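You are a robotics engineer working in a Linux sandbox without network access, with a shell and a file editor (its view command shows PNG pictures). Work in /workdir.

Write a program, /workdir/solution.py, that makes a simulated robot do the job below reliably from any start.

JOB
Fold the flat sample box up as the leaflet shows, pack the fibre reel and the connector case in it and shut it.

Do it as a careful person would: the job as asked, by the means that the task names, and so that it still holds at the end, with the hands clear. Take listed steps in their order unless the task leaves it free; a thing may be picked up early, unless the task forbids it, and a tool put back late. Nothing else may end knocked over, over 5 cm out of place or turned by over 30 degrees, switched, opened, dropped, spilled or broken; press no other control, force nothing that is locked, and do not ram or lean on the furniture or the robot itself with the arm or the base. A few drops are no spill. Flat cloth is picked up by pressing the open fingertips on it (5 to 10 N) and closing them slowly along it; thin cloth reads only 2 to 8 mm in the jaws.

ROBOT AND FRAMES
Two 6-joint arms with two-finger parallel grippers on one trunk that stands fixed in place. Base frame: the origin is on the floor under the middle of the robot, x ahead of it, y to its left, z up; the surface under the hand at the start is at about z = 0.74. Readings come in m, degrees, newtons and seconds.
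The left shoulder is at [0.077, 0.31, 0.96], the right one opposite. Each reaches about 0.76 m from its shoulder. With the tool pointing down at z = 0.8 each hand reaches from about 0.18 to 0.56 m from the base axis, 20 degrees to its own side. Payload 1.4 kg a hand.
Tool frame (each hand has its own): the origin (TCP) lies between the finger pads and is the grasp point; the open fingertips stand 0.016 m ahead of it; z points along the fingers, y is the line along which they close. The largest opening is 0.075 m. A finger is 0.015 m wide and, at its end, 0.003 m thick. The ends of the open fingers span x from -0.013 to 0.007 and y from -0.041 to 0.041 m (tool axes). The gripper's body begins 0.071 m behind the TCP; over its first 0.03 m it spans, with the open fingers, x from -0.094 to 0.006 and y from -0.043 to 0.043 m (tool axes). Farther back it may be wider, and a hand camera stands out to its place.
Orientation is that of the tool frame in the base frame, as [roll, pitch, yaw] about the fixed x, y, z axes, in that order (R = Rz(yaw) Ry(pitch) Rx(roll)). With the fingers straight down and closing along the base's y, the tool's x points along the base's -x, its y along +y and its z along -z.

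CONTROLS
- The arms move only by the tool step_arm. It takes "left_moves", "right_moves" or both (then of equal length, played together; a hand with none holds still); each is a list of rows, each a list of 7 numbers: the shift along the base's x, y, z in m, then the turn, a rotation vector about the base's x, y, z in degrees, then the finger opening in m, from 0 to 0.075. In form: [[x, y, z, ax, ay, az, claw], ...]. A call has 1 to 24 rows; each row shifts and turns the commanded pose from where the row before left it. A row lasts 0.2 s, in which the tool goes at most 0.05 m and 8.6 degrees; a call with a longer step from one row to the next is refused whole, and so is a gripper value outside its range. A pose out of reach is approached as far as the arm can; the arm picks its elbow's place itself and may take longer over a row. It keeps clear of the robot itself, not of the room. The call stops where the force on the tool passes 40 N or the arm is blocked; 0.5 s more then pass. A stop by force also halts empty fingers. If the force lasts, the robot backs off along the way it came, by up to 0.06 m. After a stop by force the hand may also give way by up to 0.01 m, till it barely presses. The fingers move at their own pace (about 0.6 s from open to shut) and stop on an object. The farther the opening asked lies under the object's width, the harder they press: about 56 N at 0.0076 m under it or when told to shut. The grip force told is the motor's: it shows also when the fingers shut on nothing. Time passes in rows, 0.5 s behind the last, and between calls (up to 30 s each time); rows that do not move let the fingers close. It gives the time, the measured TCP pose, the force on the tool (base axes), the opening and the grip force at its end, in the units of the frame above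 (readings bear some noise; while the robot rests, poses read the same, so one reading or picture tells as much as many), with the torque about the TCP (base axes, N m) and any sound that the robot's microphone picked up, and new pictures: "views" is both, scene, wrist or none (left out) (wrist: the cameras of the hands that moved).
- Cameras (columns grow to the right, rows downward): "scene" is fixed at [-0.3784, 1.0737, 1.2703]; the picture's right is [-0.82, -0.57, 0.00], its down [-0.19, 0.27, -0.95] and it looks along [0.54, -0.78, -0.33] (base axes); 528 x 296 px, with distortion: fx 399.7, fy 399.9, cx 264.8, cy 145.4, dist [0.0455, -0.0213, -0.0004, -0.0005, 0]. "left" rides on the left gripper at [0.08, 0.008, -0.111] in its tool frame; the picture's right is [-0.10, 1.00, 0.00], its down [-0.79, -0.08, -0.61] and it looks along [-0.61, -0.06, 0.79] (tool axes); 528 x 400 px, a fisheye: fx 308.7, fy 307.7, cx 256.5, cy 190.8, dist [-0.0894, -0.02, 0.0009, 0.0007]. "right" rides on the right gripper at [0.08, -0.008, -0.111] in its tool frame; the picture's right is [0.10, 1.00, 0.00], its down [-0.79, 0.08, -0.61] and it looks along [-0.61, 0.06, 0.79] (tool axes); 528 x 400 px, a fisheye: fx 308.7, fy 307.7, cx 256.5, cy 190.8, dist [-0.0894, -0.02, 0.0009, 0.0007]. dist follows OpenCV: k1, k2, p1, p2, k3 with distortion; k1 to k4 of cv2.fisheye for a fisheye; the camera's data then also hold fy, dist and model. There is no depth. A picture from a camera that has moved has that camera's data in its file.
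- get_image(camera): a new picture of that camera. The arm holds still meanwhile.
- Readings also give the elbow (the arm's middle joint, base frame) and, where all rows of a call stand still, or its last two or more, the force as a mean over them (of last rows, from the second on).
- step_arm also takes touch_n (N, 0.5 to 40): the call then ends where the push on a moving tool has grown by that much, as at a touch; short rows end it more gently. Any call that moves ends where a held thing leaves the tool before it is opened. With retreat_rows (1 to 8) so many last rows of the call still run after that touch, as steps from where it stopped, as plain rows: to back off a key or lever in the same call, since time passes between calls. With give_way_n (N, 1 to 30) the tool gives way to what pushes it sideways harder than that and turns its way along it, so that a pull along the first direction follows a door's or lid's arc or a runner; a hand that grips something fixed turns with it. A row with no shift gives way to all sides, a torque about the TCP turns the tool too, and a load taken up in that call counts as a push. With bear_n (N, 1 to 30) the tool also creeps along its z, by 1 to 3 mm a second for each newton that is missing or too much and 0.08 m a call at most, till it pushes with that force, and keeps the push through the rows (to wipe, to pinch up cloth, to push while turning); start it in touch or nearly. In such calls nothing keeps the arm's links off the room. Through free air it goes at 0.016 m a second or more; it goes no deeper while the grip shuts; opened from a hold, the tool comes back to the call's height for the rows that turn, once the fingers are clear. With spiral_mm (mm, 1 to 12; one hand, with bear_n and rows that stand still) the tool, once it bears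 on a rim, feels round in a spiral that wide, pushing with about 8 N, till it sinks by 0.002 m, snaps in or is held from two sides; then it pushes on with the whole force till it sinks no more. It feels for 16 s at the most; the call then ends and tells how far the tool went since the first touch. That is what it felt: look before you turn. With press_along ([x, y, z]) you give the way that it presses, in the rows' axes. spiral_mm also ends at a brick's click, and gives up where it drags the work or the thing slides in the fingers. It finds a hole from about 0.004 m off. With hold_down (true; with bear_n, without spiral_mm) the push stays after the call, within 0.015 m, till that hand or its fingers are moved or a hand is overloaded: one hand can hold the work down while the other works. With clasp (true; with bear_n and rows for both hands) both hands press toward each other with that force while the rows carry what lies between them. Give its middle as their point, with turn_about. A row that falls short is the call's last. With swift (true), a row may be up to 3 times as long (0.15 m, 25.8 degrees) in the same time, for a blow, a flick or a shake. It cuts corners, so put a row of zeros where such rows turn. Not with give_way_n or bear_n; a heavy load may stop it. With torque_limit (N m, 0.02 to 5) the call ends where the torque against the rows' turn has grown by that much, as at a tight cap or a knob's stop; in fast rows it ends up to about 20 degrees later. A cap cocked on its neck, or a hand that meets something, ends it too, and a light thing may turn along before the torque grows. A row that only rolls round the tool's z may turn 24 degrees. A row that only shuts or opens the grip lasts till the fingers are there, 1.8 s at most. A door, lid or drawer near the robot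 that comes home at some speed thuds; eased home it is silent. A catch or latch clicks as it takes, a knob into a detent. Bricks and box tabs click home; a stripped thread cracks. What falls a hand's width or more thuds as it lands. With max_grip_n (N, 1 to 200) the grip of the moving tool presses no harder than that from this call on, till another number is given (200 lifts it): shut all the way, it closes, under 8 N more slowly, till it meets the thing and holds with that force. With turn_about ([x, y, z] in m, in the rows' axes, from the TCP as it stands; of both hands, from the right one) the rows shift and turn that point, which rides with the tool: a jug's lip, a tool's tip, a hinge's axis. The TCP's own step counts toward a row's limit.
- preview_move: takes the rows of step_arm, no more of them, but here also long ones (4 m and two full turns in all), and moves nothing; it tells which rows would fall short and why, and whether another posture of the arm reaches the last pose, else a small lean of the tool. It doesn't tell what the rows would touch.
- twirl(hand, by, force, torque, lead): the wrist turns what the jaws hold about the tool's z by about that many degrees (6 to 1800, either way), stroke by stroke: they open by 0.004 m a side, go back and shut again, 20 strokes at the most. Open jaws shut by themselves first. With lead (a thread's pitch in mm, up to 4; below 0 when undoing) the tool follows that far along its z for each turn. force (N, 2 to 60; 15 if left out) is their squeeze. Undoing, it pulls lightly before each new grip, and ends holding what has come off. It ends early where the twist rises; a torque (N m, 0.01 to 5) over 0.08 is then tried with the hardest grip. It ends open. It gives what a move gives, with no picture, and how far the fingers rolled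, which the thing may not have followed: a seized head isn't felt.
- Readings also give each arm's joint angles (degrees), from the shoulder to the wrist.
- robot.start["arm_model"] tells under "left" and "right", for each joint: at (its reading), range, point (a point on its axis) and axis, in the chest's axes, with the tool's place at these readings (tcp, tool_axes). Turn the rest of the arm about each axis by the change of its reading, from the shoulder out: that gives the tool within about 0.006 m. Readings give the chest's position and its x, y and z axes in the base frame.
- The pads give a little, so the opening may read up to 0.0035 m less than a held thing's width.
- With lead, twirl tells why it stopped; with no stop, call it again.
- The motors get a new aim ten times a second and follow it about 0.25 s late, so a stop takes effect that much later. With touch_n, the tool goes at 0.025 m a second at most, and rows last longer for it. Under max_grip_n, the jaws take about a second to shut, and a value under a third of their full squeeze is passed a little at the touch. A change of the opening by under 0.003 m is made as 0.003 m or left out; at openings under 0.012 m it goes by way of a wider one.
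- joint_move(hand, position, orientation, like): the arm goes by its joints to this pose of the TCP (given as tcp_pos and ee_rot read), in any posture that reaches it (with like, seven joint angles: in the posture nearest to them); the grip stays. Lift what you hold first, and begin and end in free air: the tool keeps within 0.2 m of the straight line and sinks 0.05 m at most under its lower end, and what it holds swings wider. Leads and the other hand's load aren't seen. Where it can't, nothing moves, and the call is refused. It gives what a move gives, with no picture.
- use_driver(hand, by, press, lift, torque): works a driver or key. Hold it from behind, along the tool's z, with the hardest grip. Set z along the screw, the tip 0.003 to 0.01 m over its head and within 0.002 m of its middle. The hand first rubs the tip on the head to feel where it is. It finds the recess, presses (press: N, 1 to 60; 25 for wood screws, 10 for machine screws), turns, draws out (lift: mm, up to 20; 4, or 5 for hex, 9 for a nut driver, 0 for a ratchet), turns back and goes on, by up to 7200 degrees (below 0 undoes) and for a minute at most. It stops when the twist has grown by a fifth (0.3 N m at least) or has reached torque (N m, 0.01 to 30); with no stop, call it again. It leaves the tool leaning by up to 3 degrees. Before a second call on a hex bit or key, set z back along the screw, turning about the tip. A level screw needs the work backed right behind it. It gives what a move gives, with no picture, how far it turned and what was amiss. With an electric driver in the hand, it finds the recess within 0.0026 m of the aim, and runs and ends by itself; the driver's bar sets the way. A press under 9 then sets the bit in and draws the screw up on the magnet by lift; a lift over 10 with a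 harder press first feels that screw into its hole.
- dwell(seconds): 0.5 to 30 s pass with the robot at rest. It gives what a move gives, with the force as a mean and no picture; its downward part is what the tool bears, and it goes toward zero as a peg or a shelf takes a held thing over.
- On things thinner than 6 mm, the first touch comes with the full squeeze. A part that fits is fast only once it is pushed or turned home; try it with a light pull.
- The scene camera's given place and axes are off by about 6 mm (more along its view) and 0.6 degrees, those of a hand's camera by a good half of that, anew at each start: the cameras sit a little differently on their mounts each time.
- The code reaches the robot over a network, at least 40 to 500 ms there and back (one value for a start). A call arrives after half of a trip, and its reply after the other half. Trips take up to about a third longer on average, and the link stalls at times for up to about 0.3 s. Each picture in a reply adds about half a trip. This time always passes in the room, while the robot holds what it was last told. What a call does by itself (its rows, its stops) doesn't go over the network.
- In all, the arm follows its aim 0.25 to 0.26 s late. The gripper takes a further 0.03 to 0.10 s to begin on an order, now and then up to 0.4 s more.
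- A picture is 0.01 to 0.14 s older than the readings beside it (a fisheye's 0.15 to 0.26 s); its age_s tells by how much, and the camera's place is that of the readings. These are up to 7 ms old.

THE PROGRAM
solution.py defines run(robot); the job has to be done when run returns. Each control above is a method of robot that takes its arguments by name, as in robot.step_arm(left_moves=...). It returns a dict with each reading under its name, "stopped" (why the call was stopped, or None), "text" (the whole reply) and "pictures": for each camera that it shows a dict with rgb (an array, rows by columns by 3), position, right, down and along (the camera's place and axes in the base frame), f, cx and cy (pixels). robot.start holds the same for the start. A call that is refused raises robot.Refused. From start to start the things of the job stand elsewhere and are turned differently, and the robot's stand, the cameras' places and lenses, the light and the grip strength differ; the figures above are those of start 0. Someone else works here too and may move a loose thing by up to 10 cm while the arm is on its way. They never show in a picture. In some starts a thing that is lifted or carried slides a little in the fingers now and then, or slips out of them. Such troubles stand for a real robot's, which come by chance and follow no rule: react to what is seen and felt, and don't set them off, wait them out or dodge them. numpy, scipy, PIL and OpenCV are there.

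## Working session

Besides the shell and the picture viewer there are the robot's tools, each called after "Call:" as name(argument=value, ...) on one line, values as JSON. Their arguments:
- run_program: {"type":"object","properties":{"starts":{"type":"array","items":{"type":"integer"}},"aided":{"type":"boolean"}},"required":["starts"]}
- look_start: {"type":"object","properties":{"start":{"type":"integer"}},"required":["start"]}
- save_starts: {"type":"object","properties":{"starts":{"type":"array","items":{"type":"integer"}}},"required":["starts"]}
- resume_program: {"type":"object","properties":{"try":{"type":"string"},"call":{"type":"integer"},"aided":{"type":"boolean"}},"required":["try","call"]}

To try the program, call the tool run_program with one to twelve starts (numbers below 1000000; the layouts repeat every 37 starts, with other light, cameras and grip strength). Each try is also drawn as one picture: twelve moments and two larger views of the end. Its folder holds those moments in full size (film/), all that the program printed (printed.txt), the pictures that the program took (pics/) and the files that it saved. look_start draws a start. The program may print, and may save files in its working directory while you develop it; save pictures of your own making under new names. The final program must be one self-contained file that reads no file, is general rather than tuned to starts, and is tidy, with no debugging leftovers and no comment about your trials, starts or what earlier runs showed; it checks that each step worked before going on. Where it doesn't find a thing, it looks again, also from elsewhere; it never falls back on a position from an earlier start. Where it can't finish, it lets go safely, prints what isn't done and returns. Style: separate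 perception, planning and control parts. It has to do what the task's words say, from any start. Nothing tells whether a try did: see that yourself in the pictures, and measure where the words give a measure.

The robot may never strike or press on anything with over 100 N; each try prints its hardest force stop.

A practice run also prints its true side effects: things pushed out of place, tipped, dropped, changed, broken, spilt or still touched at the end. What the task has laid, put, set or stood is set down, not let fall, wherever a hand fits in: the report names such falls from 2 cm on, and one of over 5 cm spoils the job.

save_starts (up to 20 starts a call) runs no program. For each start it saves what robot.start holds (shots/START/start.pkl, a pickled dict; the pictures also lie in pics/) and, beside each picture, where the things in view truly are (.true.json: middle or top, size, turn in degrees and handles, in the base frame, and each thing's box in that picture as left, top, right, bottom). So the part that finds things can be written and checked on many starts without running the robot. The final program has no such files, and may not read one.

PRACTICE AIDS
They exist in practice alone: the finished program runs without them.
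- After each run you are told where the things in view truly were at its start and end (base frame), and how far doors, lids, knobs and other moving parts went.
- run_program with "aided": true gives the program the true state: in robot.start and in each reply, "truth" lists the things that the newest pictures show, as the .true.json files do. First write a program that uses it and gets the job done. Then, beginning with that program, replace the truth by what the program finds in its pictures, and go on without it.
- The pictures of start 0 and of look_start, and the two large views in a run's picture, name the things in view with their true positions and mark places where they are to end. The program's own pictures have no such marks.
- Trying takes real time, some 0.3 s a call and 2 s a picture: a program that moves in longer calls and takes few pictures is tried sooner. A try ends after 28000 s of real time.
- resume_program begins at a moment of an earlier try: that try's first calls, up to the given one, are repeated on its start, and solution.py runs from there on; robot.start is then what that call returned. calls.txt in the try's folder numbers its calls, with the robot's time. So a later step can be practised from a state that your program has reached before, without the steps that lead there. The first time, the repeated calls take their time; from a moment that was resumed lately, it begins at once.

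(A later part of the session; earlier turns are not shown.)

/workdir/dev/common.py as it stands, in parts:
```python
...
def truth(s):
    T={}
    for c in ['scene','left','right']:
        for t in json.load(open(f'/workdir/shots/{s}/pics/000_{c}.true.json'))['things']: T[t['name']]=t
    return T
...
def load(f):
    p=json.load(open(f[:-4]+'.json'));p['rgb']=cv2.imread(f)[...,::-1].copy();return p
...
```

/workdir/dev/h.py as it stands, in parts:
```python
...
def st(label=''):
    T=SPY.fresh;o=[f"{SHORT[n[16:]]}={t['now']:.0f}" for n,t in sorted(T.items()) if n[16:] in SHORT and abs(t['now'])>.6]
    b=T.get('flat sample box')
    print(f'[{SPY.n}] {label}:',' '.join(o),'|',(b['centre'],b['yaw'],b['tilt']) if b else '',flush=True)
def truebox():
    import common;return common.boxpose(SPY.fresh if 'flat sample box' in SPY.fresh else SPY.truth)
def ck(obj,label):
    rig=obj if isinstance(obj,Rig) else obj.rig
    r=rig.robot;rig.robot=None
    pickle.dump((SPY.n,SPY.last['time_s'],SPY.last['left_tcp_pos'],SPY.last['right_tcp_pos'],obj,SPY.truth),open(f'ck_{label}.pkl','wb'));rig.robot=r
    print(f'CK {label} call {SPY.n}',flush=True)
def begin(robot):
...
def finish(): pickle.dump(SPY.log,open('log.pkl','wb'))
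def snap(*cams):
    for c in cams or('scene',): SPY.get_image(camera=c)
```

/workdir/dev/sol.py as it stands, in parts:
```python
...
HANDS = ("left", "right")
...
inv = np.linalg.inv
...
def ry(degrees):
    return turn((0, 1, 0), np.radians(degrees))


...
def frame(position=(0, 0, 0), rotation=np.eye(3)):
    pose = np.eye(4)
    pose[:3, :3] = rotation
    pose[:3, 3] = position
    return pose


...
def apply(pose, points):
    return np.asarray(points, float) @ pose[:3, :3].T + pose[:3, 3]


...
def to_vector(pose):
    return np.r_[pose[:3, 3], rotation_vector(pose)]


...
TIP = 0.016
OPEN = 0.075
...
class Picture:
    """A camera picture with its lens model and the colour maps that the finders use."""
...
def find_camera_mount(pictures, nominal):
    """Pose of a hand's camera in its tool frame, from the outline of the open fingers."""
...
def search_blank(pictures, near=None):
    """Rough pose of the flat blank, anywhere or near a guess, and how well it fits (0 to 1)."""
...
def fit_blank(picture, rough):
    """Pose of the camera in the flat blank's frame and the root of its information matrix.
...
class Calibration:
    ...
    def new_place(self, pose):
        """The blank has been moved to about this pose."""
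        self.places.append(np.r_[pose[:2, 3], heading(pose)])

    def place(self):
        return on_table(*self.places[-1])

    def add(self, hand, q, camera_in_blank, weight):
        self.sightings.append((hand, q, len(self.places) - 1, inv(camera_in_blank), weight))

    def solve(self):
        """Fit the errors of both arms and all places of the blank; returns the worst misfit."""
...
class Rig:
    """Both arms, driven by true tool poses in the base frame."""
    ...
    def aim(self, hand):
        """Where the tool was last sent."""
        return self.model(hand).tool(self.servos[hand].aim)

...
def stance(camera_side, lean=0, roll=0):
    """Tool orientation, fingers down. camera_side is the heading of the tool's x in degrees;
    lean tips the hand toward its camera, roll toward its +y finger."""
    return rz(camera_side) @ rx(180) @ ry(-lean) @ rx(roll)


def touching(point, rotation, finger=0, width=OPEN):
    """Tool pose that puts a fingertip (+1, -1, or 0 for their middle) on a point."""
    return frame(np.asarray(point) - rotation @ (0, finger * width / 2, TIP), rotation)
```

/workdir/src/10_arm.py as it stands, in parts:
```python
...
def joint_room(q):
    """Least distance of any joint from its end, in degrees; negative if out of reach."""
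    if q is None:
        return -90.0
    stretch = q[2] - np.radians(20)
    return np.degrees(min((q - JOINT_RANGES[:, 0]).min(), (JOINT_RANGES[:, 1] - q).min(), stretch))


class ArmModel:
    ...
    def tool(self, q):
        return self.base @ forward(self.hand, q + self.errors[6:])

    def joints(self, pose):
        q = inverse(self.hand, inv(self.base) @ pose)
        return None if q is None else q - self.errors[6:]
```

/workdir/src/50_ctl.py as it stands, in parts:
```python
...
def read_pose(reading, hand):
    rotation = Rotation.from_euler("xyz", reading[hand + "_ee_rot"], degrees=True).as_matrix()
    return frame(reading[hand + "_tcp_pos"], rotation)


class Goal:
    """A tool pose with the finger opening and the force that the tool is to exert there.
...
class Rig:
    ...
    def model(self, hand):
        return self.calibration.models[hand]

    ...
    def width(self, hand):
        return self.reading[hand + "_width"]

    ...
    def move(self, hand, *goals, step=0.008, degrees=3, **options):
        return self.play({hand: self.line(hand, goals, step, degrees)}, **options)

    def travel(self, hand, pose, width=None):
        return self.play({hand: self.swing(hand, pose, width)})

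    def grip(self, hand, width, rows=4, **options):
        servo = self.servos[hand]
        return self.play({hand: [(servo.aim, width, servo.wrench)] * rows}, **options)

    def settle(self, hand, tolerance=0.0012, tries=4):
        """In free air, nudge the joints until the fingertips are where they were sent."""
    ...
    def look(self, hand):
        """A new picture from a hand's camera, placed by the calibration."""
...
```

```bash
cd /workdir && cat > dev/ex.py <<'E'
from h import *
import h as H
def calib(rig,hands=HANDS):
    P={k:Picture(v) for k,v in rig.robot.start['pictures'].items()}
    cal=rig.calibration
    for h in HANDS: cal.mounts[h]=find_camera_mount([P[h]],inv(read_pose(rig.reading,h))@P[h].told)
    b,sc=search_blank(list(P.values()));cal.new_place(b)
    rig.travel('right',frame((.3,-.35,.95),stance(180)))
    for h,s in(('left',1),('right',-1)):
        for (x,y,z),c,l,r in [((.36,.10,.93),150,-10,0),((.36,.06,.85),110,0,0),((.33,-.04,.83),170,10,20),((.40,.0,.85),80,-10,-15),((.30,.1,.82),120,20,-20)]:
            T=frame((x,y*s+.03,z),stance(c*s,l,r*s))
            if joint_room(rig.model(h).joints(T))<4: print('skip');continue
            rig.travel(h,T);n=rig.robot.n;m0=miss(rig,h);m=rig.settle(h);n=rig.robot.n-n;p=rig.look(h);f=fit_blank(p,search_blank([p],cal.place())[0])
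            if f is None: print(h,'nofit');continue
            e=to_vector(inv(cal.place()@f[0]@inv(cal.mounts[h]))@rig.tool(h))*1000
            cal.add(h,rig.servos[h].q,*f);w=cal.solve();print(h,'settle',m0,n,round(m*1000,1),'pred err',e.round(1),'worst',round(w,1))
        rig.travel(h,frame((.32,.36*s,.92),stance(180*s)))
        print(np.degrees(rig.servos[h].leads).round(2))
    print(to_vector(inv(truebox())@cal.place())*1000)
def miss(rig,h): return ((apply(rig.tool(h),(0,0,TIP))-apply(rig.aim(h),(0,0,TIP)))*1000).round(1)
def tip(rig,h,B,f=0):
    return (apply(inv(B)@rig.tool(h),(0,f*rig.width(h)/2,TIP))*1000).round(1)
def tips(rig,h,B): return f"{tip(rig,h,B,-1)}{tip(rig,h,B,1)} w={rig.width(h)*1000:.1f} g={rig.reading[h+'_grip_force']} e={np.degrees(rig.servos[h].strain).round(1)}"
E
cat > solution.py <<'E'
import sys; sys.path.insert(0,'/workdir/dev')
from ex import *
def run(robot):
    spy,rig,label=begin(robot)
    try:
        if rig is None:
            rig=Rig(spy);spy.rig=rig;calib(rig);snap('scene');rig.grip('left',OPEN);ck(rig,'cal')
        B=rig.calibration.place();h='left';s=-1;f=-1
        R=lambda p:ry(-s*p)@stance(90,4)
        P=lambda z:B@touching((s*.136,0,z),R(-4),f)
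        rig.travel(h,P(.04));rig.settle(h);rig.move(h,P(.008),step=.005);rig.settle(h);st(tips(rig,h,B))
        rig.move(h,P(0),Goal(P(0),force=(0,0,-10),at=(.005,0,TIP)),step=.003);st(tips(rig,h,B));ck(rig,'down')
        rig.grip(h,.03,rows=8,max_grip_n=6);st(tips(rig,h,B));snap('left','scene');rig.grip(h,.03,rows=1);ck(rig,'pinch')
        w=rig.width(h);p=apply(inv(B)@rig.tool(h),(0,-f*w/2,TIP))
        for a in(5,12,20,30):
            w=rig.width(h)
            rig.move(h,Goal(B@touching(p,R(a),-f,w),force=(0,0,-12),at=(.005,-f*w/2,TIP)),degrees=2);st(f'{a} '+tips(rig,h,B))
        snap('left','scene');rig.grip(h,.03,rows=1);ck(rig,'up')
    finally: finish()
E
```

```text
(no output)
```

Call:
run_program(starts=[1], aided=true)

```text
start 1: the program ran to its end; ended at 124 s after 69 calls; force stops 0; side effects: sample box is still touched; picture: runs/010_start1/film.png
truly, at the start (base frame, m): flat sample box middle [0.434, 0.067, 0.741], turned -3.0 degrees; fibre reel middle [0.481, -0.137, 0.753], turned -35.0 degrees; flat sample box inside top [0.435, 0.068, 0.743], turned -3.0 degrees; connector case middle [0.465, -0.249, 0.752], turned 51.0 degrees; flat sample box left side middle [0.326, 0.072, 0.741], turned to 0.0 degrees (shut 90.0, open 0.0); flat sample box left back ear middle [0.332, 0.17, 0.741], turned to 0.0 degrees (shut 90.0, open 0.0); flat sample box back wall middle [0.44, 0.165, 0.741], turned to -0.0 degrees (shut 90.0, open 0.0); flat sample box left front ear middle [0.321, -0.028, 0.741], turned to -0.0 degrees (shut 90.0, open 0.0); flat sample box left lid wing middle [0.347, 0.266, 0.741], turned to 0.0 degrees (shut 90.0, open 0.0); flat sample box front wall middle [0.429, -0.032, 0.741],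 turned to -0.0 degrees (shut 90.0, open 0.0); flat sample box lid middle [0.445, 0.258, 0.741], turned to 0.0 degrees (shut 90.0, open 0.0); flat sample box wall top middle [0.428, -0.056, 0.741], turned to -0.0 degrees (shut 90.0, open 0.0); flat sample box inner wall middle [0.427, -0.081, 0.741], turned to 0.0 degrees (shut 90.0, open 0.0); flat sample box right side middle [0.542, 0.061, 0.741], turned to 0.0 degrees (shut 90.0, open 0.0); flat sample box right back ear middle [0.547, 0.158, 0.741], turned to 0.0 degrees (shut 90.0, open 0.0); flat sample box lid flap middle [0.449, 0.346, 0.741], turned to 0.0 degrees (shut 90.0, open 0.0)
truly, at the end (base frame, m): flat sample box middle [0.429, 0.066, 0.741], turned -4.0 degrees; fibre reel middle [0.481, -0.137, 0.753], turned -35.0 degrees; flat sample box inside top [0.429, 0.068, 0.743], turned -4.0 degrees; connector case middle [0.465, -0.249, 0.752], turned 51.0 degrees; flat sample box left side middle [0.321, 0.073, 0.742], turned to 0.0 degrees (shut 90.0, open 0.0); flat sample box left back ear middle [0.327, 0.17, 0.742], turned to 0.0 degrees (shut 90.0, open 0.0); flat sample box left front ear middle [0.314, -0.027, 0.742], turned to 0.0 degrees (shut 90.0, open 0.0); flat sample box front wall middle [0.422, -0.032, 0.742], turned to 0.0 degrees (shut 90.0, open 0.0); flat sample box back wall middle [0.435, 0.164, 0.742], turned to 0.0 degrees (shut 90.0, open 0.0); flat sample box wall top middle [0.421, -0.057, 0.742], turned to -0.0 degrees (shut 90.0, open 0.0); flat sample box inner wall middle [0.419, -0.081, 0.742], turned to -0.0 degrees (shut 90.0, open 0.0); flat sample box right side middle [0.536, 0.059, 0.742], turned to 0.0 degrees (shut 90.0, open 0.0); flat sample box left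 lid wing middle [0.343, 0.266, 0.742], turned to 0.0 degrees (shut 90.0, open 0.0); flat sample box lid middle [0.441, 0.257, 0.742], turned to -0.0 degrees (shut 90.0, open 0.0); flat sample box right back ear middle [0.542, 0.157, 0.742], turned to 0.0 degrees (shut 90.0, open 0.0); flat sample box right front ear middle [0.53, -0.041, 0.742], turned to 0.0 degrees (shut 90.0, open 0.0)
truly, parts that move: flat sample box left side turns from 90 (shut) to 0 (open) degrees: 0 at the start, 0 to 0 on the way, 0 at the end; flat sample box left back ear turns from 90 (shut) to 0 (open) degrees: 0 at the start, 0 to 0 on the way, 0 at the end; flat sample box back wall turns from 90 (shut) to 0 (open) degrees: -0 at the start, -0 to -0 on the way, 0 at the end; flat sample box left front ear turns from 90 (shut) to 0 (open) degrees: -0 at the start, -0 to -0 on the way, 0 at the end; flat sample box left lid wing turns from 90 (shut) to 0 (open) degrees: 0 at the start, 0 to 0 on the way, 0 at the end; flat sample box front wall turns from 90 (shut) to 0 (open) degrees: -0 at the start, -0 to -0 on the way, 0 at the end; flat sample box lid turns from 90 (shut) to 0 (open) degrees: 0 at the start, 0 to 0 on the way, -0 at the end; flat sample box wall top turns from 90 (shut) to 0 (open) degrees: -0 at the start, -0 to -0 on the way, -0 at the end
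left settle [ 0.1  1.3 -1.5] 4 1.4 pred err [  6.1  25.2   3.8  44.9 -42.6  28.6] worst 0.1
left settle [1.  0.7 1.5] 2 1.0 pred err [ -2.6   0.7   0.4 -13.7  -9.5   0.1] worst 1.1
left settle [3.3 1.9 0. ] 2 1.0 pred err [ 0.3 -2.3 -0.9 10.6  1.7  0.9] worst 3.6
left settle [-0.1  0.5  0.2] 0 0.5 pred err [  0.5  -0.9   0.4 -18.9  -7.3 -12. ] worst 2.4
left settle [ 0.8 -1.7  2.2] 4 1.0 pred err [ 1.8  1.1 -1.4  3.4 -1.9  1.6] worst 3.7
[[-0.46 -1.4  -1.15 -0.83 -0.89 -0.78]
 [ 0.68  1.15  0.79  0.73  1.33  1.1 ]]
skip
right settle [-2.9  3.8 -1.2] 4 1.3 pred err [-10.5  -5.2  -1.5  20.4 -44.9 -26.5] worst 3.8
right settle [-0.8 -2.2 -2.8] 4 2.0 pred err [ -1.5   1.7  -0.3  -6.3 -12.2  -0.5] worst 3.7
right settle [-0.1  1.1  0.1] 0 1.1 pred err [ 0.  -2.1 -0.8 -1.   5.4  0.5] worst 3.7
right settle [ 1.9 -2.1  2.8] 3 0.4 pred err [-0.3 -0.7 -2.   3.2  5.  -4.2] worst 4.1
[[-0.62 -1.54 -1.04 -0.61 -0.8  -1.19]
 [ 0.55  1.02  0.76  0.82  0.72  1.25]]
[-12.526    2.7671   0.       0.       0.       7.2948]
CK cal call 47
[57] [-135.6   -0.     7.6][-60.9   0.2  13. ] w=74.9 g=0.1 e=[-0.1  1.2 -1.4  1.  -0.   0.2]:  | ([0.434, 0.067, 0.741], -3.0, 0)
[58] [-136.4   -2.    -0.1][-62.   -2.1   4.9] w=74.6 g=0.0 e=[-0.1  3.4  2.7 -0.7 -1.3  0.6]:  | ([0.434, 0.067, 0.741], -3.0, 0)
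CK down call 58
[59] [-132.5   -0.7   -0.1][-78.5  -0.4   2.2] w=54.1 g=4.7 e=[-0.1  3.4  2.4 -1.4 -0.4  0.2]:  | ([0.432, 0.067, 0.741], -3.0, 0)
CK pinch call 62
[63] 5 [-123.6   -1.5    5.7][-83.1  -1.6   2.3] w=40.6 g=0.1 e=[-0.4  3.6  1.1  0.4 -2.7 -0.5]:  | ([0.43, 0.066, 0.741], -3.0, 0)
[64] 12 [-116.1   -1.6    9.6][-85.3  -1.6   2.8] w=31.5 g=0.0 e=[-0.7  3.7  0.8 -1.9 -1.3 -1.2]:  | ([0.428, 0.066, 0.741], -4.0, 0)
[65] 20 [-113.5   -2.1   14.3][-84.4  -2.    3. ] w=31.2 g=0.2 e=[-0.8  3.9  0.3 -4.5  0.1 -1.9]:  | ([0.429, 0.066, 0.741], -4.0, 0)
[66] 30 [-110.3   -2.4   19.2][-83.8  -2.1   3.2] w=30.9 g=0.0 e=[-0.7  3.9 -0.1 -6.8  0.9 -2.6]:  | ([0.429, 0.066, 0.741], -4.0, 0)
CK up call 69
```

```bash
cd /workdir && cat > dev/lg.py <<'E'
import sys,glob,pickle
L=pickle.load(open(glob.glob(f'/workdir/runs/{int(sys.argv[1]):03d}_*')[0]+'/log.pkl','rb'));h=sys.argv[2]
for n,name,kw,r,s in L:
    if int(sys.argv[3])<=n<=int(sys.argv[4]): print(n,name,r.get('time_s'),*[r.get(h+k) for k in('_tcp_pos','_ee_rot','_force','_width','_grip_force')])
E
python3 dev/lg.py 10 left 58 63; python3 dev/v.py 10 -4 n=2
```

```text
58 step_arm 106.2 [0.3291, 0.0568, 0.7597] [175.3, 8.1, 85.0] [3.2, -3.2, 16.8] 0.0746 0.0
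59 step_arm 113.2 [0.3234, 0.0584, 0.7581] [176.7, 8.2, 85.4] [0.2, -0.9, 16.3] 0.0541 4.7
60 get_image None None None None None None
61 get_image None None None None None None
62 step_arm 114.2 [0.3234, 0.0584, 0.7581] [176.7, 8.2, 85.4] [-0.6, -1.2, 15.3] 0.0541 3.9
63 step_arm 116.6 [0.3281, 0.0586, 0.7603] [-175.9, 7.9, 85.5] [-3.4, 0.8, 12.0] 0.0406 0.1
4 (400, 1056, 3)
```

View /tmp/v.png

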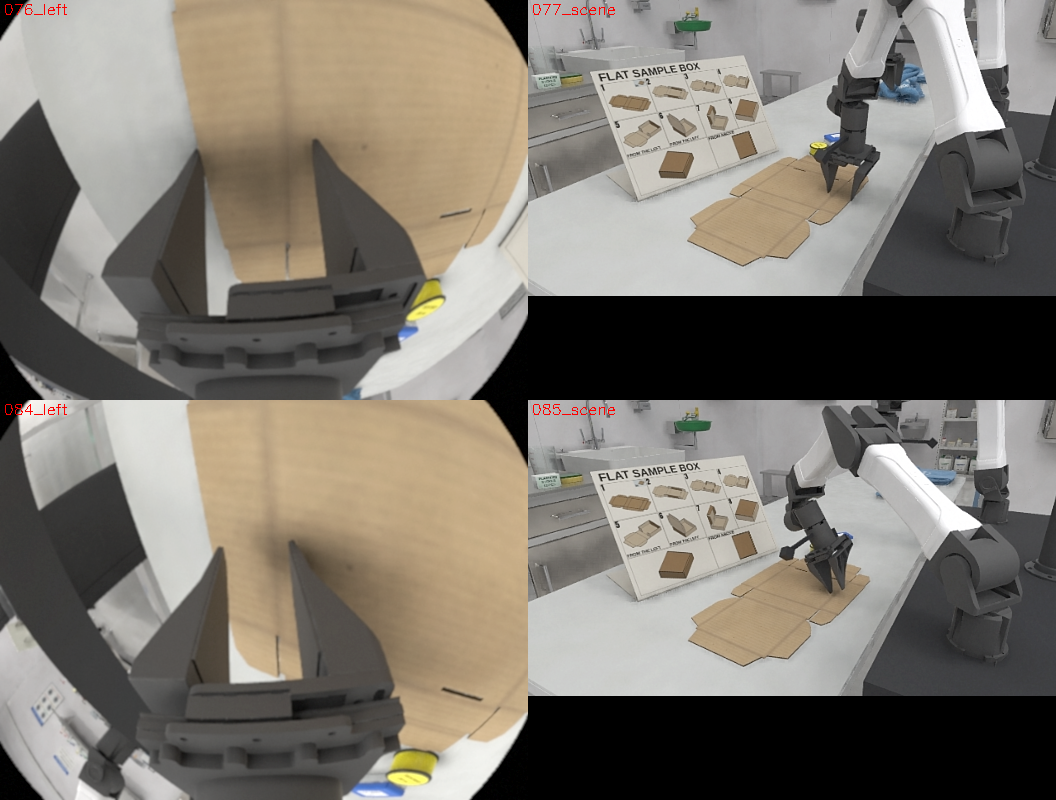

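```bash
cd /workdir && cat > solution.py <<'E'
import sys; sys.path.insert(0,'/workdir/dev')
from ex import *
def run(robot):
    spy,rig,label=begin(robot)
    try:
        B=rig.calibration.place();h='left';s=-1;f=-1
        R=lambda p:ry(-s*p)@stance(90,4)
        P=lambda z:B@touching((s*.136,0,z),R(-4),f)
        snap('scene')
        rig.move(h,Goal(P(0),force=(0,0,-20),at=(.005,0,TIP)),step=.003);st(tips(rig,h,B))
        rig.grip(h,.03,rows=8,max_grip_n=15);st(tips(rig,h,B));ck(rig,'pinch')
        w=rig.width(h);p=apply(inv(B)@rig.tool(h),(0,-f*w/2,TIP))
        for a in(-2,-1,0,1.5,3,5,8,12,20,30):
            w=rig.width(h)
            if w<.044: break
            rig.move(h,Goal(B@touching(p,R(a),-f,w),force=(0,0,-20),at=(.005,-f*w/2,TIP)),degrees=1.5);st(f'{a} '+tips(rig,h,B))
        snap('left','scene');rig.grip(h,.03,rows=1);ck(rig,'up')
    finally: finish()
E
```

```text
(no output)
```

Call:
resume_program(try="010_start1", call=58, aided=true)

```text
start 1: the program ran to its end; ended at 129 s after 14 calls; force stops 0; side effects: sample box is still touched; picture: runs/011_start1/film.png
truly, at the start (base frame, m): flat sample box middle [0.434, 0.067, 0.741], turned -3.0 degrees; fibre reel middle [0.481, -0.137, 0.753], turned -35.0 degrees; flat sample box inside top [0.435, 0.068, 0.743], turned -3.0 degrees; connector case middle [0.465, -0.249, 0.752], turned 51.0 degrees; flat sample box left side middle [0.326, 0.072, 0.741], turned to 0.0 degrees (shut 90.0, open 0.0); flat sample box left back ear middle [0.332, 0.17, 0.741], turned to 0.0 degrees (shut 90.0, open 0.0); flat sample box back wall middle [0.44, 0.165, 0.741], turned to -0.0 degrees (shut 90.0, open 0.0); flat sample box left front ear middle [0.321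, -0.028, 0.741], turned to -0.0 degrees (shut 90.0, open 0.0); flat sample box left lid wing middle [0.347, 0.266, 0.741], turned to 0.0 degrees (shut 90.0, open 0.0); flat sample box front wall middle [0.429, -0.032, 0.741], turned to -0.0 degrees (shut 90.0, open 0.0); flat sample box lid middle [0.445, 0.258, 0.741], turned to 0.0 degrees (shut 90.0, open 0.0); flat sample box wall top middle [0.428, -0.056, 0.741], turned to -0.0 degrees (shut 90.0, open 0.0); flat sample box inner wall middle [0.427, -0.081, 0.741], turned to 0.0 degrees (shut 90.0, open 0.0); flat sample box right side middle [0.542, 0.061, 0.741], turned to 0.0 degrees (shut 90.0, open 0.0); flat sample box right back ear middle [0.547, 0.158, 0.741], turned to 0.0 degrees (shut 90.0, open 0.0); flat sample box lid flap middle [0.449, 0.346, 0.741], turned to 0.0 degrees (shut 90.0, open 0.0)
truly, at the end (base frame, m): flat sample box middle [0.428, 0.066, 0.741], turned -4.0 degrees; fibre reel middle [0.481, -0.137, 0.753], turned -35.0 degrees; flat sample box inside top [0.428, 0.068, 0.743], turned -4.0 degrees; connector case middle [0.465, -0.249, 0.752], turned 51.0 degrees; flat sample box left side middle [0.32, 0.073, 0.742], turned to 0.0 degrees (shut 90.0, open 0.0); flat sample box left back ear middle [0.326, 0.171, 0.742], turned to 0.0 degrees (shut 90.0, open 0.0); flat sample box left front ear middle [0.314, -0.027, 0.742], turned to 0.0 degrees (shut 90.0, open 0.0); flat sample box front wall middle [0.422, -0.032, 0.742], turned to 0.0 degrees (shut 90.0, open 0.0); flat sample box back wall middle [0.434, 0.164, 0.742], turned to 0.0 degrees (shut 90.0, open 0.0); flat sample box wall top middle [0.42, -0.057, 0.742], turned to -0.0 degrees (shut 90.0, open 0.0);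 flat sample box inner wall middle [0.419, -0.081, 0.742], turned to -0.0 degrees (shut 90.0, open 0.0); flat sample box right side middle [0.536, 0.06, 0.742], turned to 0.0 degrees (shut 90.0, open 0.0); flat sample box left lid wing middle [0.342, 0.266, 0.742], turned to 0.0 degrees (shut 90.0, open 0.0); flat sample box lid middle [0.44, 0.257, 0.742], turned to -0.0 degrees (shut 90.0, open 0.0); flat sample box right back ear middle [0.542, 0.157, 0.742], turned to 0.0 degrees (shut 90.0, open 0.0); flat sample box right front ear middle [0.529, -0.041, 0.742], turned to 0.0 degrees (shut 90.0, open 0.0)
truly, parts that move: flat sample box left side turns from 90 (shut) to 0 (open) degrees: 0 at the start, 0 to 12.1 on the way, 0 at the end; flat sample box left back ear turns from 90 (shut) to 0 (open) degrees: 0 at the start, 0 to 0 on the way, 0 at the end; flat sample box back wall turns from 90 (shut) to 0 (open) degrees: -0 at the start, -0 to -0 on the way, 0 at the end; flat sample box left front ear turns from 90 (shut) to 0 (open) degrees: -0 at the start, -0 to -0 on the way, 0 at the end; flat sample box left lid wing turns from 90 (shut) to 0 (open) degrees: 0 at the start, 0 to 0 on the way, 0 at the end; flat sample box front wall turns from 90 (shut) to 0 (open) degrees: -0 at the start, -0 to -0 on the way, 0 at the end; flat sample box lid turns from 90 (shut) to 0 (open) degrees: 0 at the start, 0 to 0 on the way, -0 at the end; flat sample box wall top turns from 90 (shut) to 0 (open) degrees: -0 at the start, -0 to -0 on the way, -0 at the end
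resumed 010_start1/ck_down.pkl
[60] [-138.9   -0.6   -1.8][-64.5  -0.8   2.6] w=74.6 g=0.1 e=[-0.2  5.7  3.7 -0.2 -2.7  0.8]:  | ([0.434, 0.067, 0.741], -3.0, 0)
[61] [-136.6    0.3   -1.9][-81.2   0.6   0. ] w=55.4 g=9.7 e=[-0.2  5.7  3.4 -1.  -1.8  0.3]:  | ([0.431, 0.067, 0.741], -3.0, 0)
CK pinch call 61
[62] -2 [-138.8   -0.2   -2.3][-83.8  -0.2  -0.8] w=55.1 g=9.3 e=[ 0.3  6.1  4.   3.1 -5.1  1.5]:  | ([0.431, 0.067, 0.741], -3.0, 0)
[63] -1 [-135.8   -1.8   -0.5][-80.7  -1.4   0.5] w=55.1 g=9.3 e=[-0.7  5.7  2.4  2.1 -5.7 -0.6]: sL=1 | ([0.431, 0.067, 0.741], -3.0, 0)
[64] 0 [-135.5   -1.9    0.8][-80.4  -1.6   0.9] w=55.1 g=15.6 e=[-0.8  5.6  2.7  1.4 -5.7 -0.7]: sL=2 | ([0.431, 0.067, 0.741], -3.0, 0)
[65] 1.5 [-135.3   -1.7    1.9][-80.4  -1.4   0.7] w=54.9 g=15.0 e=[-0.8  5.7  2.4  1.2 -5.5 -0.9]: sL=4 | ([0.431, 0.067, 0.741], -3.0, 0)
[66] 3 [-134.8   -1.6    3.4][-80.   -1.3   0.7] w=54.9 g=14.5 e=[-0.8  5.5  2.7  0.4 -5.  -1. ]: sL=6 | ([0.431, 0.067, 0.741], -3.0, 0)
[67] 5 [-134.3   -1.6    4.8][-79.9  -1.3   0.5] w=54.6 g=14.0 e=[-0.9  5.6  2.4  0.1 -4.9 -1.3]: sL=8 | ([0.431, 0.067, 0.741], -3.0, 0)
[68] 8 [-134.1   -1.5    8.2][-80.   -1.3   0.9] w=54.6 g=12.8 e=[-0.8  5.7  2.3 -1.  -3.9 -1.4]: sL=12 | ([0.431, 0.067, 0.741], -3.0, 0)
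[69] 12 [-116.5   -1.     8.1][-81.5  -1.2   1.4] w=35.6 g=0.1 e=[-0.3  5.3  2.7 -1.9 -3.2 -0.8]:  | ([0.429, 0.066, 0.741], -4.0, 0)
CK up call 72
```

```bash
cd /workdir && sed -i "s/'_force','_width'/'_force','_moment','_width'/" dev/lg.py; python3 dev/lg.py 11 left 58 73; python3 dev/v.py 11 film 6 7 8 9 n=2 w=700 crop=200,80,420,260
```

```text
59 get_image None None None None None None None
60 step_arm 108.1 [0.3265, 0.0583, 0.7574] [175.8, 8.0, 85.0] [4.1, -4.4, 23.9] [0.47, 0.86, 0.05] 0.0746 0.1
61 step_arm 115.1 [0.3201, 0.0596, 0.7559] [177.3, 8.1, 85.5] [0.9, -2.2, 23.2] [0.24, 0.2, -0.03] 0.0554 9.7
62 step_arm 116.5 [0.3163, 0.0584, 0.7557] [177.8, 8.1, 85.1] [2.9, -0.4, 24.7] [0.2, -0.13, -0.01] 0.0551 9.3
63 step_arm 117.9 [0.3211, 0.0584, 0.7569] [178.3, 7.5, 85.5] [-3.4, 0.0, 21.5] [0.26, -0.8, 0.09] 0.0551 9.3
64 step_arm 119.8 [0.3217, 0.0584, 0.7577] [179.3, 7.2, 85.5] [-4.7, 0.4, 19.8] [0.25, -0.76, 0.15] 0.0551 15.6
65 step_arm 121.2 [0.3223, 0.0587, 0.7579] [-179.5, 7.2, 85.6] [-3.2, -0.2, 20.8] [0.28, -0.74, 0.14] 0.0549 15.0
66 step_arm 122.7 [0.3235, 0.0585, 0.7585] [-177.9, 7.2, 85.7] [-3.6, -0.2, 20.2] [0.32, -0.77, 0.18] 0.0549 14.5
67 step_arm 124.1 [0.3246, 0.0587, 0.759] [-176.3, 7.2, 85.8] [-5.0, 0.4, 20.8] [0.28, -0.76, 0.21] 0.0546 14.0
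68 step_arm 125.7 [0.3262, 0.0584, 0.7604] [-173.3, 7.5, 86.0] [-4.1, -0.3, 20.1] [0.32, -0.78, 0.14] 0.0546 12.8
69 step_arm 127.5 [0.3347, 0.0583, 0.7599] [-170.2, 8.1, 85.7] [-2.7, 0.9, 18.9] [0.24, -0.4, 0.06] 0.0356 0.1
70 get_image None None None None None None None
71 get_image None None None None None None None
72 step_arm 129.1 [0.3366, 0.0581, 0.7594] [-170.6, 8.2, 85.5] [0.2, -0.5, 19.2] [0.31, -0.34, 0.01] 0.0291 0.1
4 (572, 1400, 3)
```

```bash
cd /workdir && cat > solution.py <<'E'
import sys; sys.path.insert(0,'/workdir/dev')
from ex import *
def run(robot):
    spy,rig,label=begin(robot)
    try:
        B=rig.calibration.place();h='left';s=-1;f=-1
        R=lambda p:ry(-s*p)@stance(90,4)
        P=lambda z:B@touching((s*.136,0,z),R(-4),f)
        snap('scene')
        rig.move(h,Goal(P(0),force=(0,0,-26),at=(.005,0,TIP)),step=.003);st(tips(rig,h,B))
        rig.grip(h,.03,rows=8,max_grip_n=28);st(tips(rig,h,B));ck(rig,'pinch')
        w=rig.width(h);p=apply(inv(B)@rig.tool(h),(0,-f*w/2,TIP))
        for a in(-1,1.5,5,8,11,14,17,20,25,30,35):
            w=rig.width(h)
            if w<.040: break
            rig.move(h,Goal(B@touching(p,R(a),-f,w),force=(0,0,-26),at=(.005,-f*w/2,TIP)),degrees=1.5);st(f'{a} '+tips(rig,h,B)+str(rig.reading['left_force']+rig.reading['left_moment']));ck(rig,f'a{a}')
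        snap('left','scene');rig.grip(h,.03,rows=1);ck(rig,'up')
    finally: finish()
E
```

```text
(no output)
```

Call:
resume_program(try="010_start1", call=58, aided=true)

```text
start 1: the program ran to its end; ended at 123 s after 9 calls; force stops 1, the hardest at 40 N; side effects: sample box left side is still touched; picture: runs/012_start1/film.png
truly, at the start (base frame, m): flat sample box middle [0.434, 0.067, 0.741], turned -3.0 degrees; fibre reel middle [0.481, -0.137, 0.753], turned -35.0 degrees; flat sample box inside top [0.435, 0.068, 0.743], turned -3.0 degrees; connector case middle [0.465, -0.249, 0.752], turned 51.0 degrees; flat sample box left side middle [0.326, 0.072, 0.741], turned to 0.0 degrees (shut 90.0, open 0.0); flat sample box left back ear middle [0.332, 0.17, 0.741], turned to 0.0 degrees (shut 90.0, open 0.0); flat sample box back wall middle [0.44, 0.165, 0.741], turned to -0.0 degrees (shut 90.0, open 0.0); flat sample box left front ear middle [0.321, -0.028, 0.741], turned to -0.0 degrees (shut 90.0, open 0.0); flat sample box left lid wing middle [0.347, 0.266, 0.741], turned to 0.0 degrees (shut 90.0, open 0.0); flat sample box front wall middle [0.429, -0.032, 0.741], turned to -0.0 degrees (shut 90.0, open 0.0); flat sample box lid middle [0.445, 0.258, 0.741], turned to 0.0 degrees (shut 90.0, open 0.0); flat sample box wall top middle [0.428, -0.056, 0.741], turned to -0.0 degrees (shut 90.0, open 0.0); flat sample box inner wall middle [0.427, -0.081, 0.741], turned to 0.0 degrees (shut 90.0, open 0.0); flat sample box right side middle [0.542, 0.061, 0.741], turned to 0.0 degrees (shut 90.0, open 0.0); flat sample box right back ear middle [0.547, 0.158, 0.741], turned to 0.0 degrees (shut 90.0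, open 0.0); flat sample box lid flap middle [0.449, 0.346, 0.741], turned to 0.0 degrees (shut 90.0, open 0.0)
truly, at the end (base frame, m): flat sample box middle [0.43, 0.067, 0.742], turned -3.0 degrees; fibre reel middle [0.481, -0.137, 0.753], turned -35.0 degrees; flat sample box inside top [0.43, 0.068, 0.743], turned -3.0 degrees; connector case middle [0.465, -0.249, 0.752], turned 51.0 degrees; flat sample box left side middle [0.322, 0.073, 0.741], turned to -0.0 degrees (shut 90.0, open 0.0); flat sample box left front ear middle [0.316, -0.027, 0.742], turned to 0.0 degrees (shut 90.0, open 0.0); flat sample box left back ear middle [0.328, 0.17, 0.742], turned to 0.0 degrees (shut 90.0, open 0.0); flat sample box front wall middle [0.424, -0.032, 0.742], turned to 0.2 degrees (shut 90.0, open 0.0); flat sample box back wall middle [0.436, 0.165, 0.742], turned to 0.0 degrees (shut 90.0, open 0.0); flat sample box wall top middle [0.423, -0.056, 0.742], turned to -0.0 degrees (shut 90.0, open 0.0); flat sample box inner wall middle [0.421, -0.081, 0.742], turned to 0.0 degrees (shut 90.0, open 0.0); flat sample box left lid wing middle [0.344, 0.266, 0.742], turned to 0.0 degrees (shut 90.0, open 0.0); flat sample box right side middle [0.538, 0.06, 0.742], turned to 0.0 degrees (shut 90.0, open 0.0); flat sample box lid middle [0.441, 0.258, 0.742], turned to -0.0 degrees (shut 90.0, open 0.0); flat sample box right front ear middle [0.532, -0.04, 0.742], turned to 0.0 degrees (shut 90.0, open 0.0); flat sample box right back ear middle [0.544, 0.158, 0.742], turned to 0.0 degrees (shut 90.0, open 0.0)
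truly, parts that move: flat sample box left side turns from 90 (shut) to 0 (open) degrees: 0 at the start, 0 to 0.6 on the way, -0 at the end; flat sample box left back ear turns from 90 (shut) to 0 (open) degrees: 0 at the start, 0 to 0 on the way, 0 at the end; flat sample box back wall turns from 90 (shut) to 0 (open) degrees: -0 at the start, -0 to -0 on the way, 0 at the end; flat sample box left front ear turns from 90 (shut) to 0 (open) degrees: -0 at the start, -0 to -0 on the way, 0 at the end; flat sample box left lid wing turns from 90 (shut) to 0 (open) degrees: 0 at the start, 0 to 0 on the way, 0 at the end; flat sample box front wall turns from 90 (shut) to 0 (open) degrees: -0 at the start, -0 to 0.2 on the way, 0.2 at the end; flat sample box lid turns from 90 (shut) to 0 (open) degrees: 0 at the start, 0 to 0 on the way, -0 at the end; flat sample box wall top turns from 90 (shut) to 0 (open) degrees: -0 at the start, -0 to -0 on the way, -0 at the end
resumed 010_start1/ck_down.pkl
[60] [-140.2   -0.6   -3.1][-65.8  -0.7   1.1] w=74.6 g=0.1 e=[-0.2  7.   4.5 -0.  -3.6  0.9]:  | ([0.434, 0.067, 0.741], -3.0, 0)
[61] [-137.6    0.5   -3.6][-85.1   0.4  -2. ] w=52.5 g=24.3 e=[-0.5  6.9  4.1 -0.7 -2.9  0.4]:  | ([0.431, 0.067, 0.741], -3.0, 0)
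CK pinch call 61
[62] -1 [-140.5    0.8   -5.7][-88.    0.6  -4.7] w=52.5 g=23.6 e=[ 0.   7.4  4.3  3.8 -6.9  1.4][1.5, -1.2, 28.3, 0.11, -0.79, -0.06]:  | ([0.431, 0.067, 0.741], -3.0, 0)
CK a-1 call 62
  !! 63 stopped in row 5 (left hand): the force on the tool passed its limit at 40 N (the readings are from after the stop); the commanded pose is now the measured one []
[63] 1.5 [-139.7   -1.2    5.6][-88.8  -1.1   3. ] w=51.0 g=0.1 e=[-0.  0. -0.  0.  0.  0.][1.7, -4.2, 4.9, 0.04, -0.19, -0.06]:  | ([0.434, 0.067, 0.741], -3.0, 0)
CK a1.5 call 63
[64] 5 [-132.1   -0.5   -1.3][-101.6   -0.5   -4.5] w=30.7 g=0.1 e=[-1.2  6.6  2.8 -0.6 -4.8 -1.1][-3.4, -1.0, 29.6, 0.3, -0.55, 0.06]:  | ([0.43, 0.067, 0.742], -3.0, 0)
CK a5 call 64
CK up call 67
```

```bash
cd /workdir && cat >> dev/ex.py <<'E'
def ang(name): return H.SPY.truth['flat sample box '+name]['now']
def offset(rig): rig.off=rig.calibration.place()@inv(truebox())
def boxnow(rig): return rig.off@truebox()
E
cat > solution.py <<'E'
import sys; sys.path.insert(0,'/workdir/dev')
from ex import *
def run(robot):
    spy,rig,label=begin(robot)
    try:
        offset(rig);h='left';s=-1;f=-1
        for press,grip,lean,yaw,deg in[(16,12,0,0,1.5),(16,20,0,0,1.5),(16,14,14,0,1.5),(16,14,-8,0,1.5),(16,14,3,12,1.5),(16,14,3,-12,1.5)]:
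            B=boxnow(rig)
            R=lambda p:ry(-s*p)@stance(90+yaw,lean)
            P=lambda z:B@touching((s*.135,0,z),R(-4),f)
            rig.travel(h,P(.03),OPEN);rig.move(h,P(.009),step=.005);rig.settle(h)
            rig.move(h,P(0.001),Goal(P(0.001),force=(0,0,-press),at=(.002,0,TIP)),step=.003)
            rig.grip(h,.04,rows=6,max_grip_n=grip);print('==',press,grip,lean,yaw,tips(rig,h,B))
            w=rig.width(h);p=apply(inv(B)@rig.tool(h),(0,-f*w/2,TIP));p[2]=.003;o=[]
            for a in(0,4,8,12,16,20,25,30):
                w=rig.width(h)
                rig.move(h,Goal(B@touching(p,R(a),-f,w),force=(0,0,-press),at=(.002,-f*w/2,TIP)),degrees=deg)
                o.append(f"{a}:{ang('left side'):.0f}/{rig.width(h)*1000:.1f}/{rig.reading['left_grip_force']:.0f}")
                if a>3 and ang('left side')<1: break
            print(' '.join(o))
            rig.move(h,Goal(rig.aim(h)),Goal(frame((0,0,.03))@rig.aim(h),OPEN));st('after')
    finally: finish()
E
```

```text
(no output)
```

Call:
resume_program(try="010_start1", call=47, aided=true)

```text
start 1: the program ran to its end; ended at 303 s after 93 calls; force stops 0; side effects: none; picture: runs/013_start1/film.png
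truly, at the start (base frame, m): flat sample box middle [0.434, 0.067, 0.741], turned -3.0 degrees; fibre reel middle [0.481, -0.137, 0.753], turned -35.0 degrees; flat sample box inside top [0.435, 0.068, 0.743], turned -3.0 degrees; connector case middle [0.465, -0.249, 0.752], turned 51.0 degrees; flat sample box left side middle [0.326, 0.072, 0.741], turned to 0.0 degrees (shut 90.0, open 0.0); flat sample box left back ear middle [0.332, 0.17, 0.741], turned to 0.0 degrees (shut 90.0, open 0.0); flat sample box back wall middle [0.44, 0.165, 0.741], turned to -0.0 degrees (shut 90.0, open 0.0); flat sample box left front ear middle [0.321, -0.028, 0.741], turned to -0.0 degrees (shut 90.0, open 0.0); flat sample box left lid wing middle [0.347, 0.266, 0.741], turned to 0.0 degrees (shut 90.0, open 0.0); flat sample box front wall middle [0.429, -0.032, 0.741], turned to -0.0 degrees (shut 90.0, open 0.0); flat sample box lid middle [0.445, 0.258, 0.741], turned to 0.0 degrees (shut 90.0, open 0.0); flat sample box wall top middle [0.428, -0.056, 0.741], turned to -0.0 degrees (shut 90.0, open 0.0); flat sample box inner wall middle [0.427, -0.081, 0.741], turned to 0.0 degrees (shut 90.0, open 0.0); flat sample box right side middle [0.542, 0.061, 0.741], turned to 0.0 degrees (shut 90.0, open 0.0); flat sample box right back ear middle [0.547, 0.158, 0.741], turned to 0.0 degrees (shut 90.0, open 0.0); flat sample box lid flap middle [0.449, 0.346, 0.741], turned to 0.0 degrees (shut 90.0, open 0.0)
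truly, at the end (base frame, m): flat sample box middle [0.439, 0.073, 0.742], turned 0.0 degrees; fibre reel middle [0.481, -0.137, 0.753], turned -35.0 degrees; flat sample box inside top [0.439, 0.075, 0.743], turned 0.0 degrees; connector case middle [0.465, -0.249, 0.752], turned 51.0 degrees; flat sample box left side middle [0.334, 0.074, 0.754], turned to 34.2 degrees (shut 90.0, open 0.0); flat sample box left front ear middle [0.334, -0.027, 0.754], turned to 0.0 degrees (shut 90.0, open 0.0); flat sample box left back ear middle [0.335, 0.171, 0.754], turned to 0.0 degrees (shut 90.0, open 0.0); flat sample box front wall middle [0.438, -0.025, 0.742], turned to 0.1 degrees (shut 90.0, open 0.0); flat sample box back wall middle [0.439, 0.172, 0.742], turned to 0.0 degrees (shut 90.0, open 0.0); flat sample box wall top middle [0.438, -0.05, 0.742], turned to -0.0 degrees (shut 90.0, open 0.0); flat sample box inner wall middle [0.438, -0.074, 0.742], turned to -0.0 degrees (shut 90.0, open 0.0); flat sample box right side middle [0.547, 0.073, 0.742], turned to 0.0 degrees (shut 90.0, open 0.0); flat sample box left lid wing middle [0.341, 0.268, 0.742], turned to 0.0 degrees (shut 90.0, open 0.0); flat sample box right front ear middle [0.546, -0.028, 0.742], turned to 0.0 degrees (shut 90.0, open 0.0); flat sample box lid middle [0.439, 0.265, 0.742], turned to -0.0 degrees (shut 90.0, open 0.0); flat sample box right back ear middle [0.547, 0.17, 0.742], turned to 0.0 degrees (shut 90.0, open 0.0)
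truly, parts that move: flat sample box left side turns from 90 (shut) to 0 (open) degrees: 0 at the start, 0 to 65 on the way, 34.2 at the end; flat sample box left back ear turns from 90 (shut) to 0 (open) degrees: 0 at the start, 0 to 0 on the way, 0 at the end; flat sample box back wall turns from 90 (shut) to 0 (open) degrees: -0 at the start, -0 to -0 on the way, 0 at the end; flat sample box left front ear turns from 90 (shut) to 0 (open) degrees: -0 at the start, -0 to -0 on the way, 0 at the end; flat sample box left lid wing turns from 90 (shut) to 0 (open) degrees: 0 at the start, 0 to 0 on the way, 0 at the end; flat sample box front wall turns from 90 (shut) to 0 (open) degrees: -0 at the start, -0 to 0.2 on the way, 0.1 at the end; flat sample box lid turns from 90 (shut) to 0 (open) degrees: 0 at the start, 0 to 0 on the way, -0 at the end; flat sample box wall top turns from 90 (shut) to 0 (open) degrees: -0 at the start, -0 to -0 on the way, -0 at the end
resumed 010_start1/ck_cal.pkl
== 16 12 0 0 [-133.4    0.9   -1.2][-75.8   0.6   1.1] w=57.7 g=12.5 e=[-0.2  4.4  2.8 -1.7 -2.6  0.5]
0:3/57.7/12 4:8/57.5/11 8:14/57.2/8 12:3/42.1/0 16:3/38.7/0 20:3/38.5/0 25:3/38.5/0 30:3/38.2/0
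[61] after: sL=3 | ([0.431, 0.067, 0.742], -3.0, 0)
== 16 20 0 0 [-133.2    1.1   -1.2][-83.4   0.8   1.1] w=49.9 g=16.3 e=[-0.3  4.3  2.8 -2.3 -2.3 -0.3]
0:5/41.1/6 4:10/40.8/6 8:14/40.8/4 12:16/40.8/4 16:3/39.5/0 20:3/39.5/0 25:3/39.5/0 30:3/39.3/0
[78] after: sL=3 | ([0.432, 0.067, 0.742], -3.0, 0)
== 16 14 14 0 [-133.4    0.1    0.7][-79.7   0.1   2.6] w=53.8 g=9.2 e=[0.3 5.  3.2 1.2 0.1 0.5]
0:6/53.8/9 4:10/52.5/10 8:15/52.3/8 12:19/50.7/9 16:22/40.8/7 20:27/40.8/6 25:32/40.6/5 30:37/40.3/4
[92] after: sL=15 | ([0.433, 0.068, 0.742], -3.0, 0)
== 16 14 -8 0 [-131.6   -1.3   -0.3][-86.6  -0.9   1.6] w=45.0 g=10.5 e=[-0.6  4.7  2.1 -4.6 -2.9 -0.3]
0:17/41.3/8 4:22/41.1/7 8:26/41.1/6 12:31/40.8/5 16:35/40.8/4 20:39/40.6/3 25:44/40.3/2 30:49/40.0/1
[109] after: sL=23 | ([0.435, 0.069, 0.742], -2.0, 0)
== 16 14 3 12 [-133.7    1.3   -0.8][-78.8  12.8   1.4] w=56.2 g=9.3 e=[-0.3  4.5  2.8 -1.4 -2.   0.6]
  !! 121 stopped in row 5 (left hand): the held thing left the tool; the commanded pose is now the measured one []
0:26/46.0/8 4:32/42.1/12 8:36/41.9/11 12:41/41.6/10 16:45/41.3/9 20:49/41.1/7 25:54/40.8/6 30:56/40.3/3
[123] after: sL=29 | ([0.44, 0.073, 0.742], 0.0, 0)
== 16 14 3 -12 [-129.    -2.8   -1.2][-80.7 -13.2   1. ] w=49.4 g=9.1 e=[-0.1  4.6  2.2  0.3 -2.8  0.4]
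0:35/41.9/7 4:41/41.3/4 8:45/41.1/2 12:49/40.8/1 16:53/40.8/0 20:56/40.8/0 25:61/40.6/0 30:65/40.6/0
[140] after: sL=34 | ([0.439, 0.073, 0.742], 0.0, 0)
```

```bash
cd /workdir
cat >> dev/ex.py <<'E'
def span(L,d,th,ph):
    t,p=np.radians([th,ph]);c=CARD/2
    if th-ph>90: return (c+d*np.sin(t)+c*np.cos(t))/np.sin(t-p)
    return (d+L*np.cos(t)+c*np.sin(t))*np.cos(p)+(L*np.sin(t)-c-c*np.cos(t))*np.sin(p)
def lift(rig,h,C,L,cam,name,lean=10,press=15,grip=9,top=30,steps=(8,16,30),open_=OPEN,gap=.006,deg=2):
    fi=1 if cam>0 else -1;R=lambda p:ry(p)@stance(cam,lean);dz=.007*np.sin(np.radians(lean))
    P=lambda z:C@touching((-L-gap,0,z+dz),R(-4),-fi,open_)
    rig.travel(h,P(.03),open_);rig.move(h,P(.008),step=.005);rig.settle(h)
    rig.move(h,P(0.001),Goal(P(0.001),force=(0,0,-press),at=(.005,0,TIP)),step=.003)
    rig.grip(h,L-.003,rows=6,max_grip_n=grip);o=[f'w={rig.width(h)*1000:.1f}']
    p=apply(inv(C)@rig.tool(h),(0,fi*rig.width(h)/2,TIP));p[2]=.003+dz
    for a in steps:
        w=rig.width(h)
        rig.move(h,Goal(C@touching(p,R(a),fi,w),force=(0,0,-press),at=(.005,fi*w/2,TIP)),degrees=deg)
        o.append(f"{a}:{ang(name):.0f}/{rig.width(h)*1000:.1f}/{rig.reading[h+'_grip_force']:.0f}")
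    rig.grip(h,OPEN);rig.move(h,Goal(rig.aim(h)),Goal(frame((0,0,.04))@rig.aim(h)))
    print(f'lift {name} lean {lean}',*o,'->',ang(name))
def bend(rig,h,C,L,cam,name,th1,d=.028,top=30,lean=4,press=12,hold=0):
    th0=ang(name);fi=1 if cam>0 else -1;R=lambda p:ry(p)@stance(cam,lean);dz=.007*np.sin(np.radians(lean))
    d=min(d,OPEN-.005-span(L,0,th0,0));w0=min(OPEN,span(L,d,th0,0)+.008)
    G=lambda z,p,w,F=0:Goal(C@touching((d,0,z+dz),R(p),fi,w),w,(0,0,-F),(.005,fi*w/2,TIP))
    rig.travel(h,G(.06,2,w0).pose,w0);rig.move(h,G(.011,2,w0),step=.008);rig.settle(h)
    rig.move(h,G(.003,2,w0),G(.003,2,w0,press),step=.003);goals=[]
    for th in np.linspace(th0,th1,10):
        p=np.clip(2+(th-th0)*.6,2,top);goals.append(G(.003,p,max(span(L,d,th,p),.004),press))
    rig.move(h,*goals,degrees=2.5,step=.002,max_grip_n=12);rig.grip(h,goals[-1].width,rows=2)
    o=f"bend {name} {th0:.0f}->{th1}: got {ang(name):.0f} w {goals[-1].width*1000:.1f}/{rig.width(h)*1000:.1f} g {rig.reading[h+'_grip_force']} d {d*1000:.0f}/{tip(rig,h,C,fi)[0]}"
    if hold: rig.robot.dwell(seconds=hold)
    rig.move(h,G(.003,top*.6,.06,press),G(.003,top*.3,OPEN,press),step=.004);a=ang(name);rig.move(h,G(.003,top*.3,OPEN),G(.07,top*.3,OPEN))
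    print(o,'->',a,ang(name))
def crease(B,which,s=1,along=0):
    p,a={'side':((s*HALF_X,along),90+90*s),'wing':((s*WING_X,.2+along),90+90*s),'flap':((along,FLAP_Y),-90),'inner':((along,-.1229),90)}[which]
    return B@frame((*p,0),rz(a))
E
cat > solution.py <<'E'
import sys; sys.path.insert(0,'/workdir/dev')
from ex import *
def run(robot):
    spy,rig,label=begin(robot)
    try:
        offset(rig);h='left';C=lambda *a:crease(boxnow(rig),*a)
        for i in range(3):
            if ang('left side')<20: lift(rig,h,C('side',-1),.043,90,'left side',lean=14)
        for th,hold in((90,0),(90,20),(120,0),(135,0),(150,0)): bend(rig,h,C('side',-1),.043,90,'left side',th,hold=hold)
        spy.dwell(seconds=30);st('after 30s');snap('scene');rig.grip(h,OPEN,rows=1);ck(rig,'side')
    finally: finish()
E
```

```text
(no output)
```

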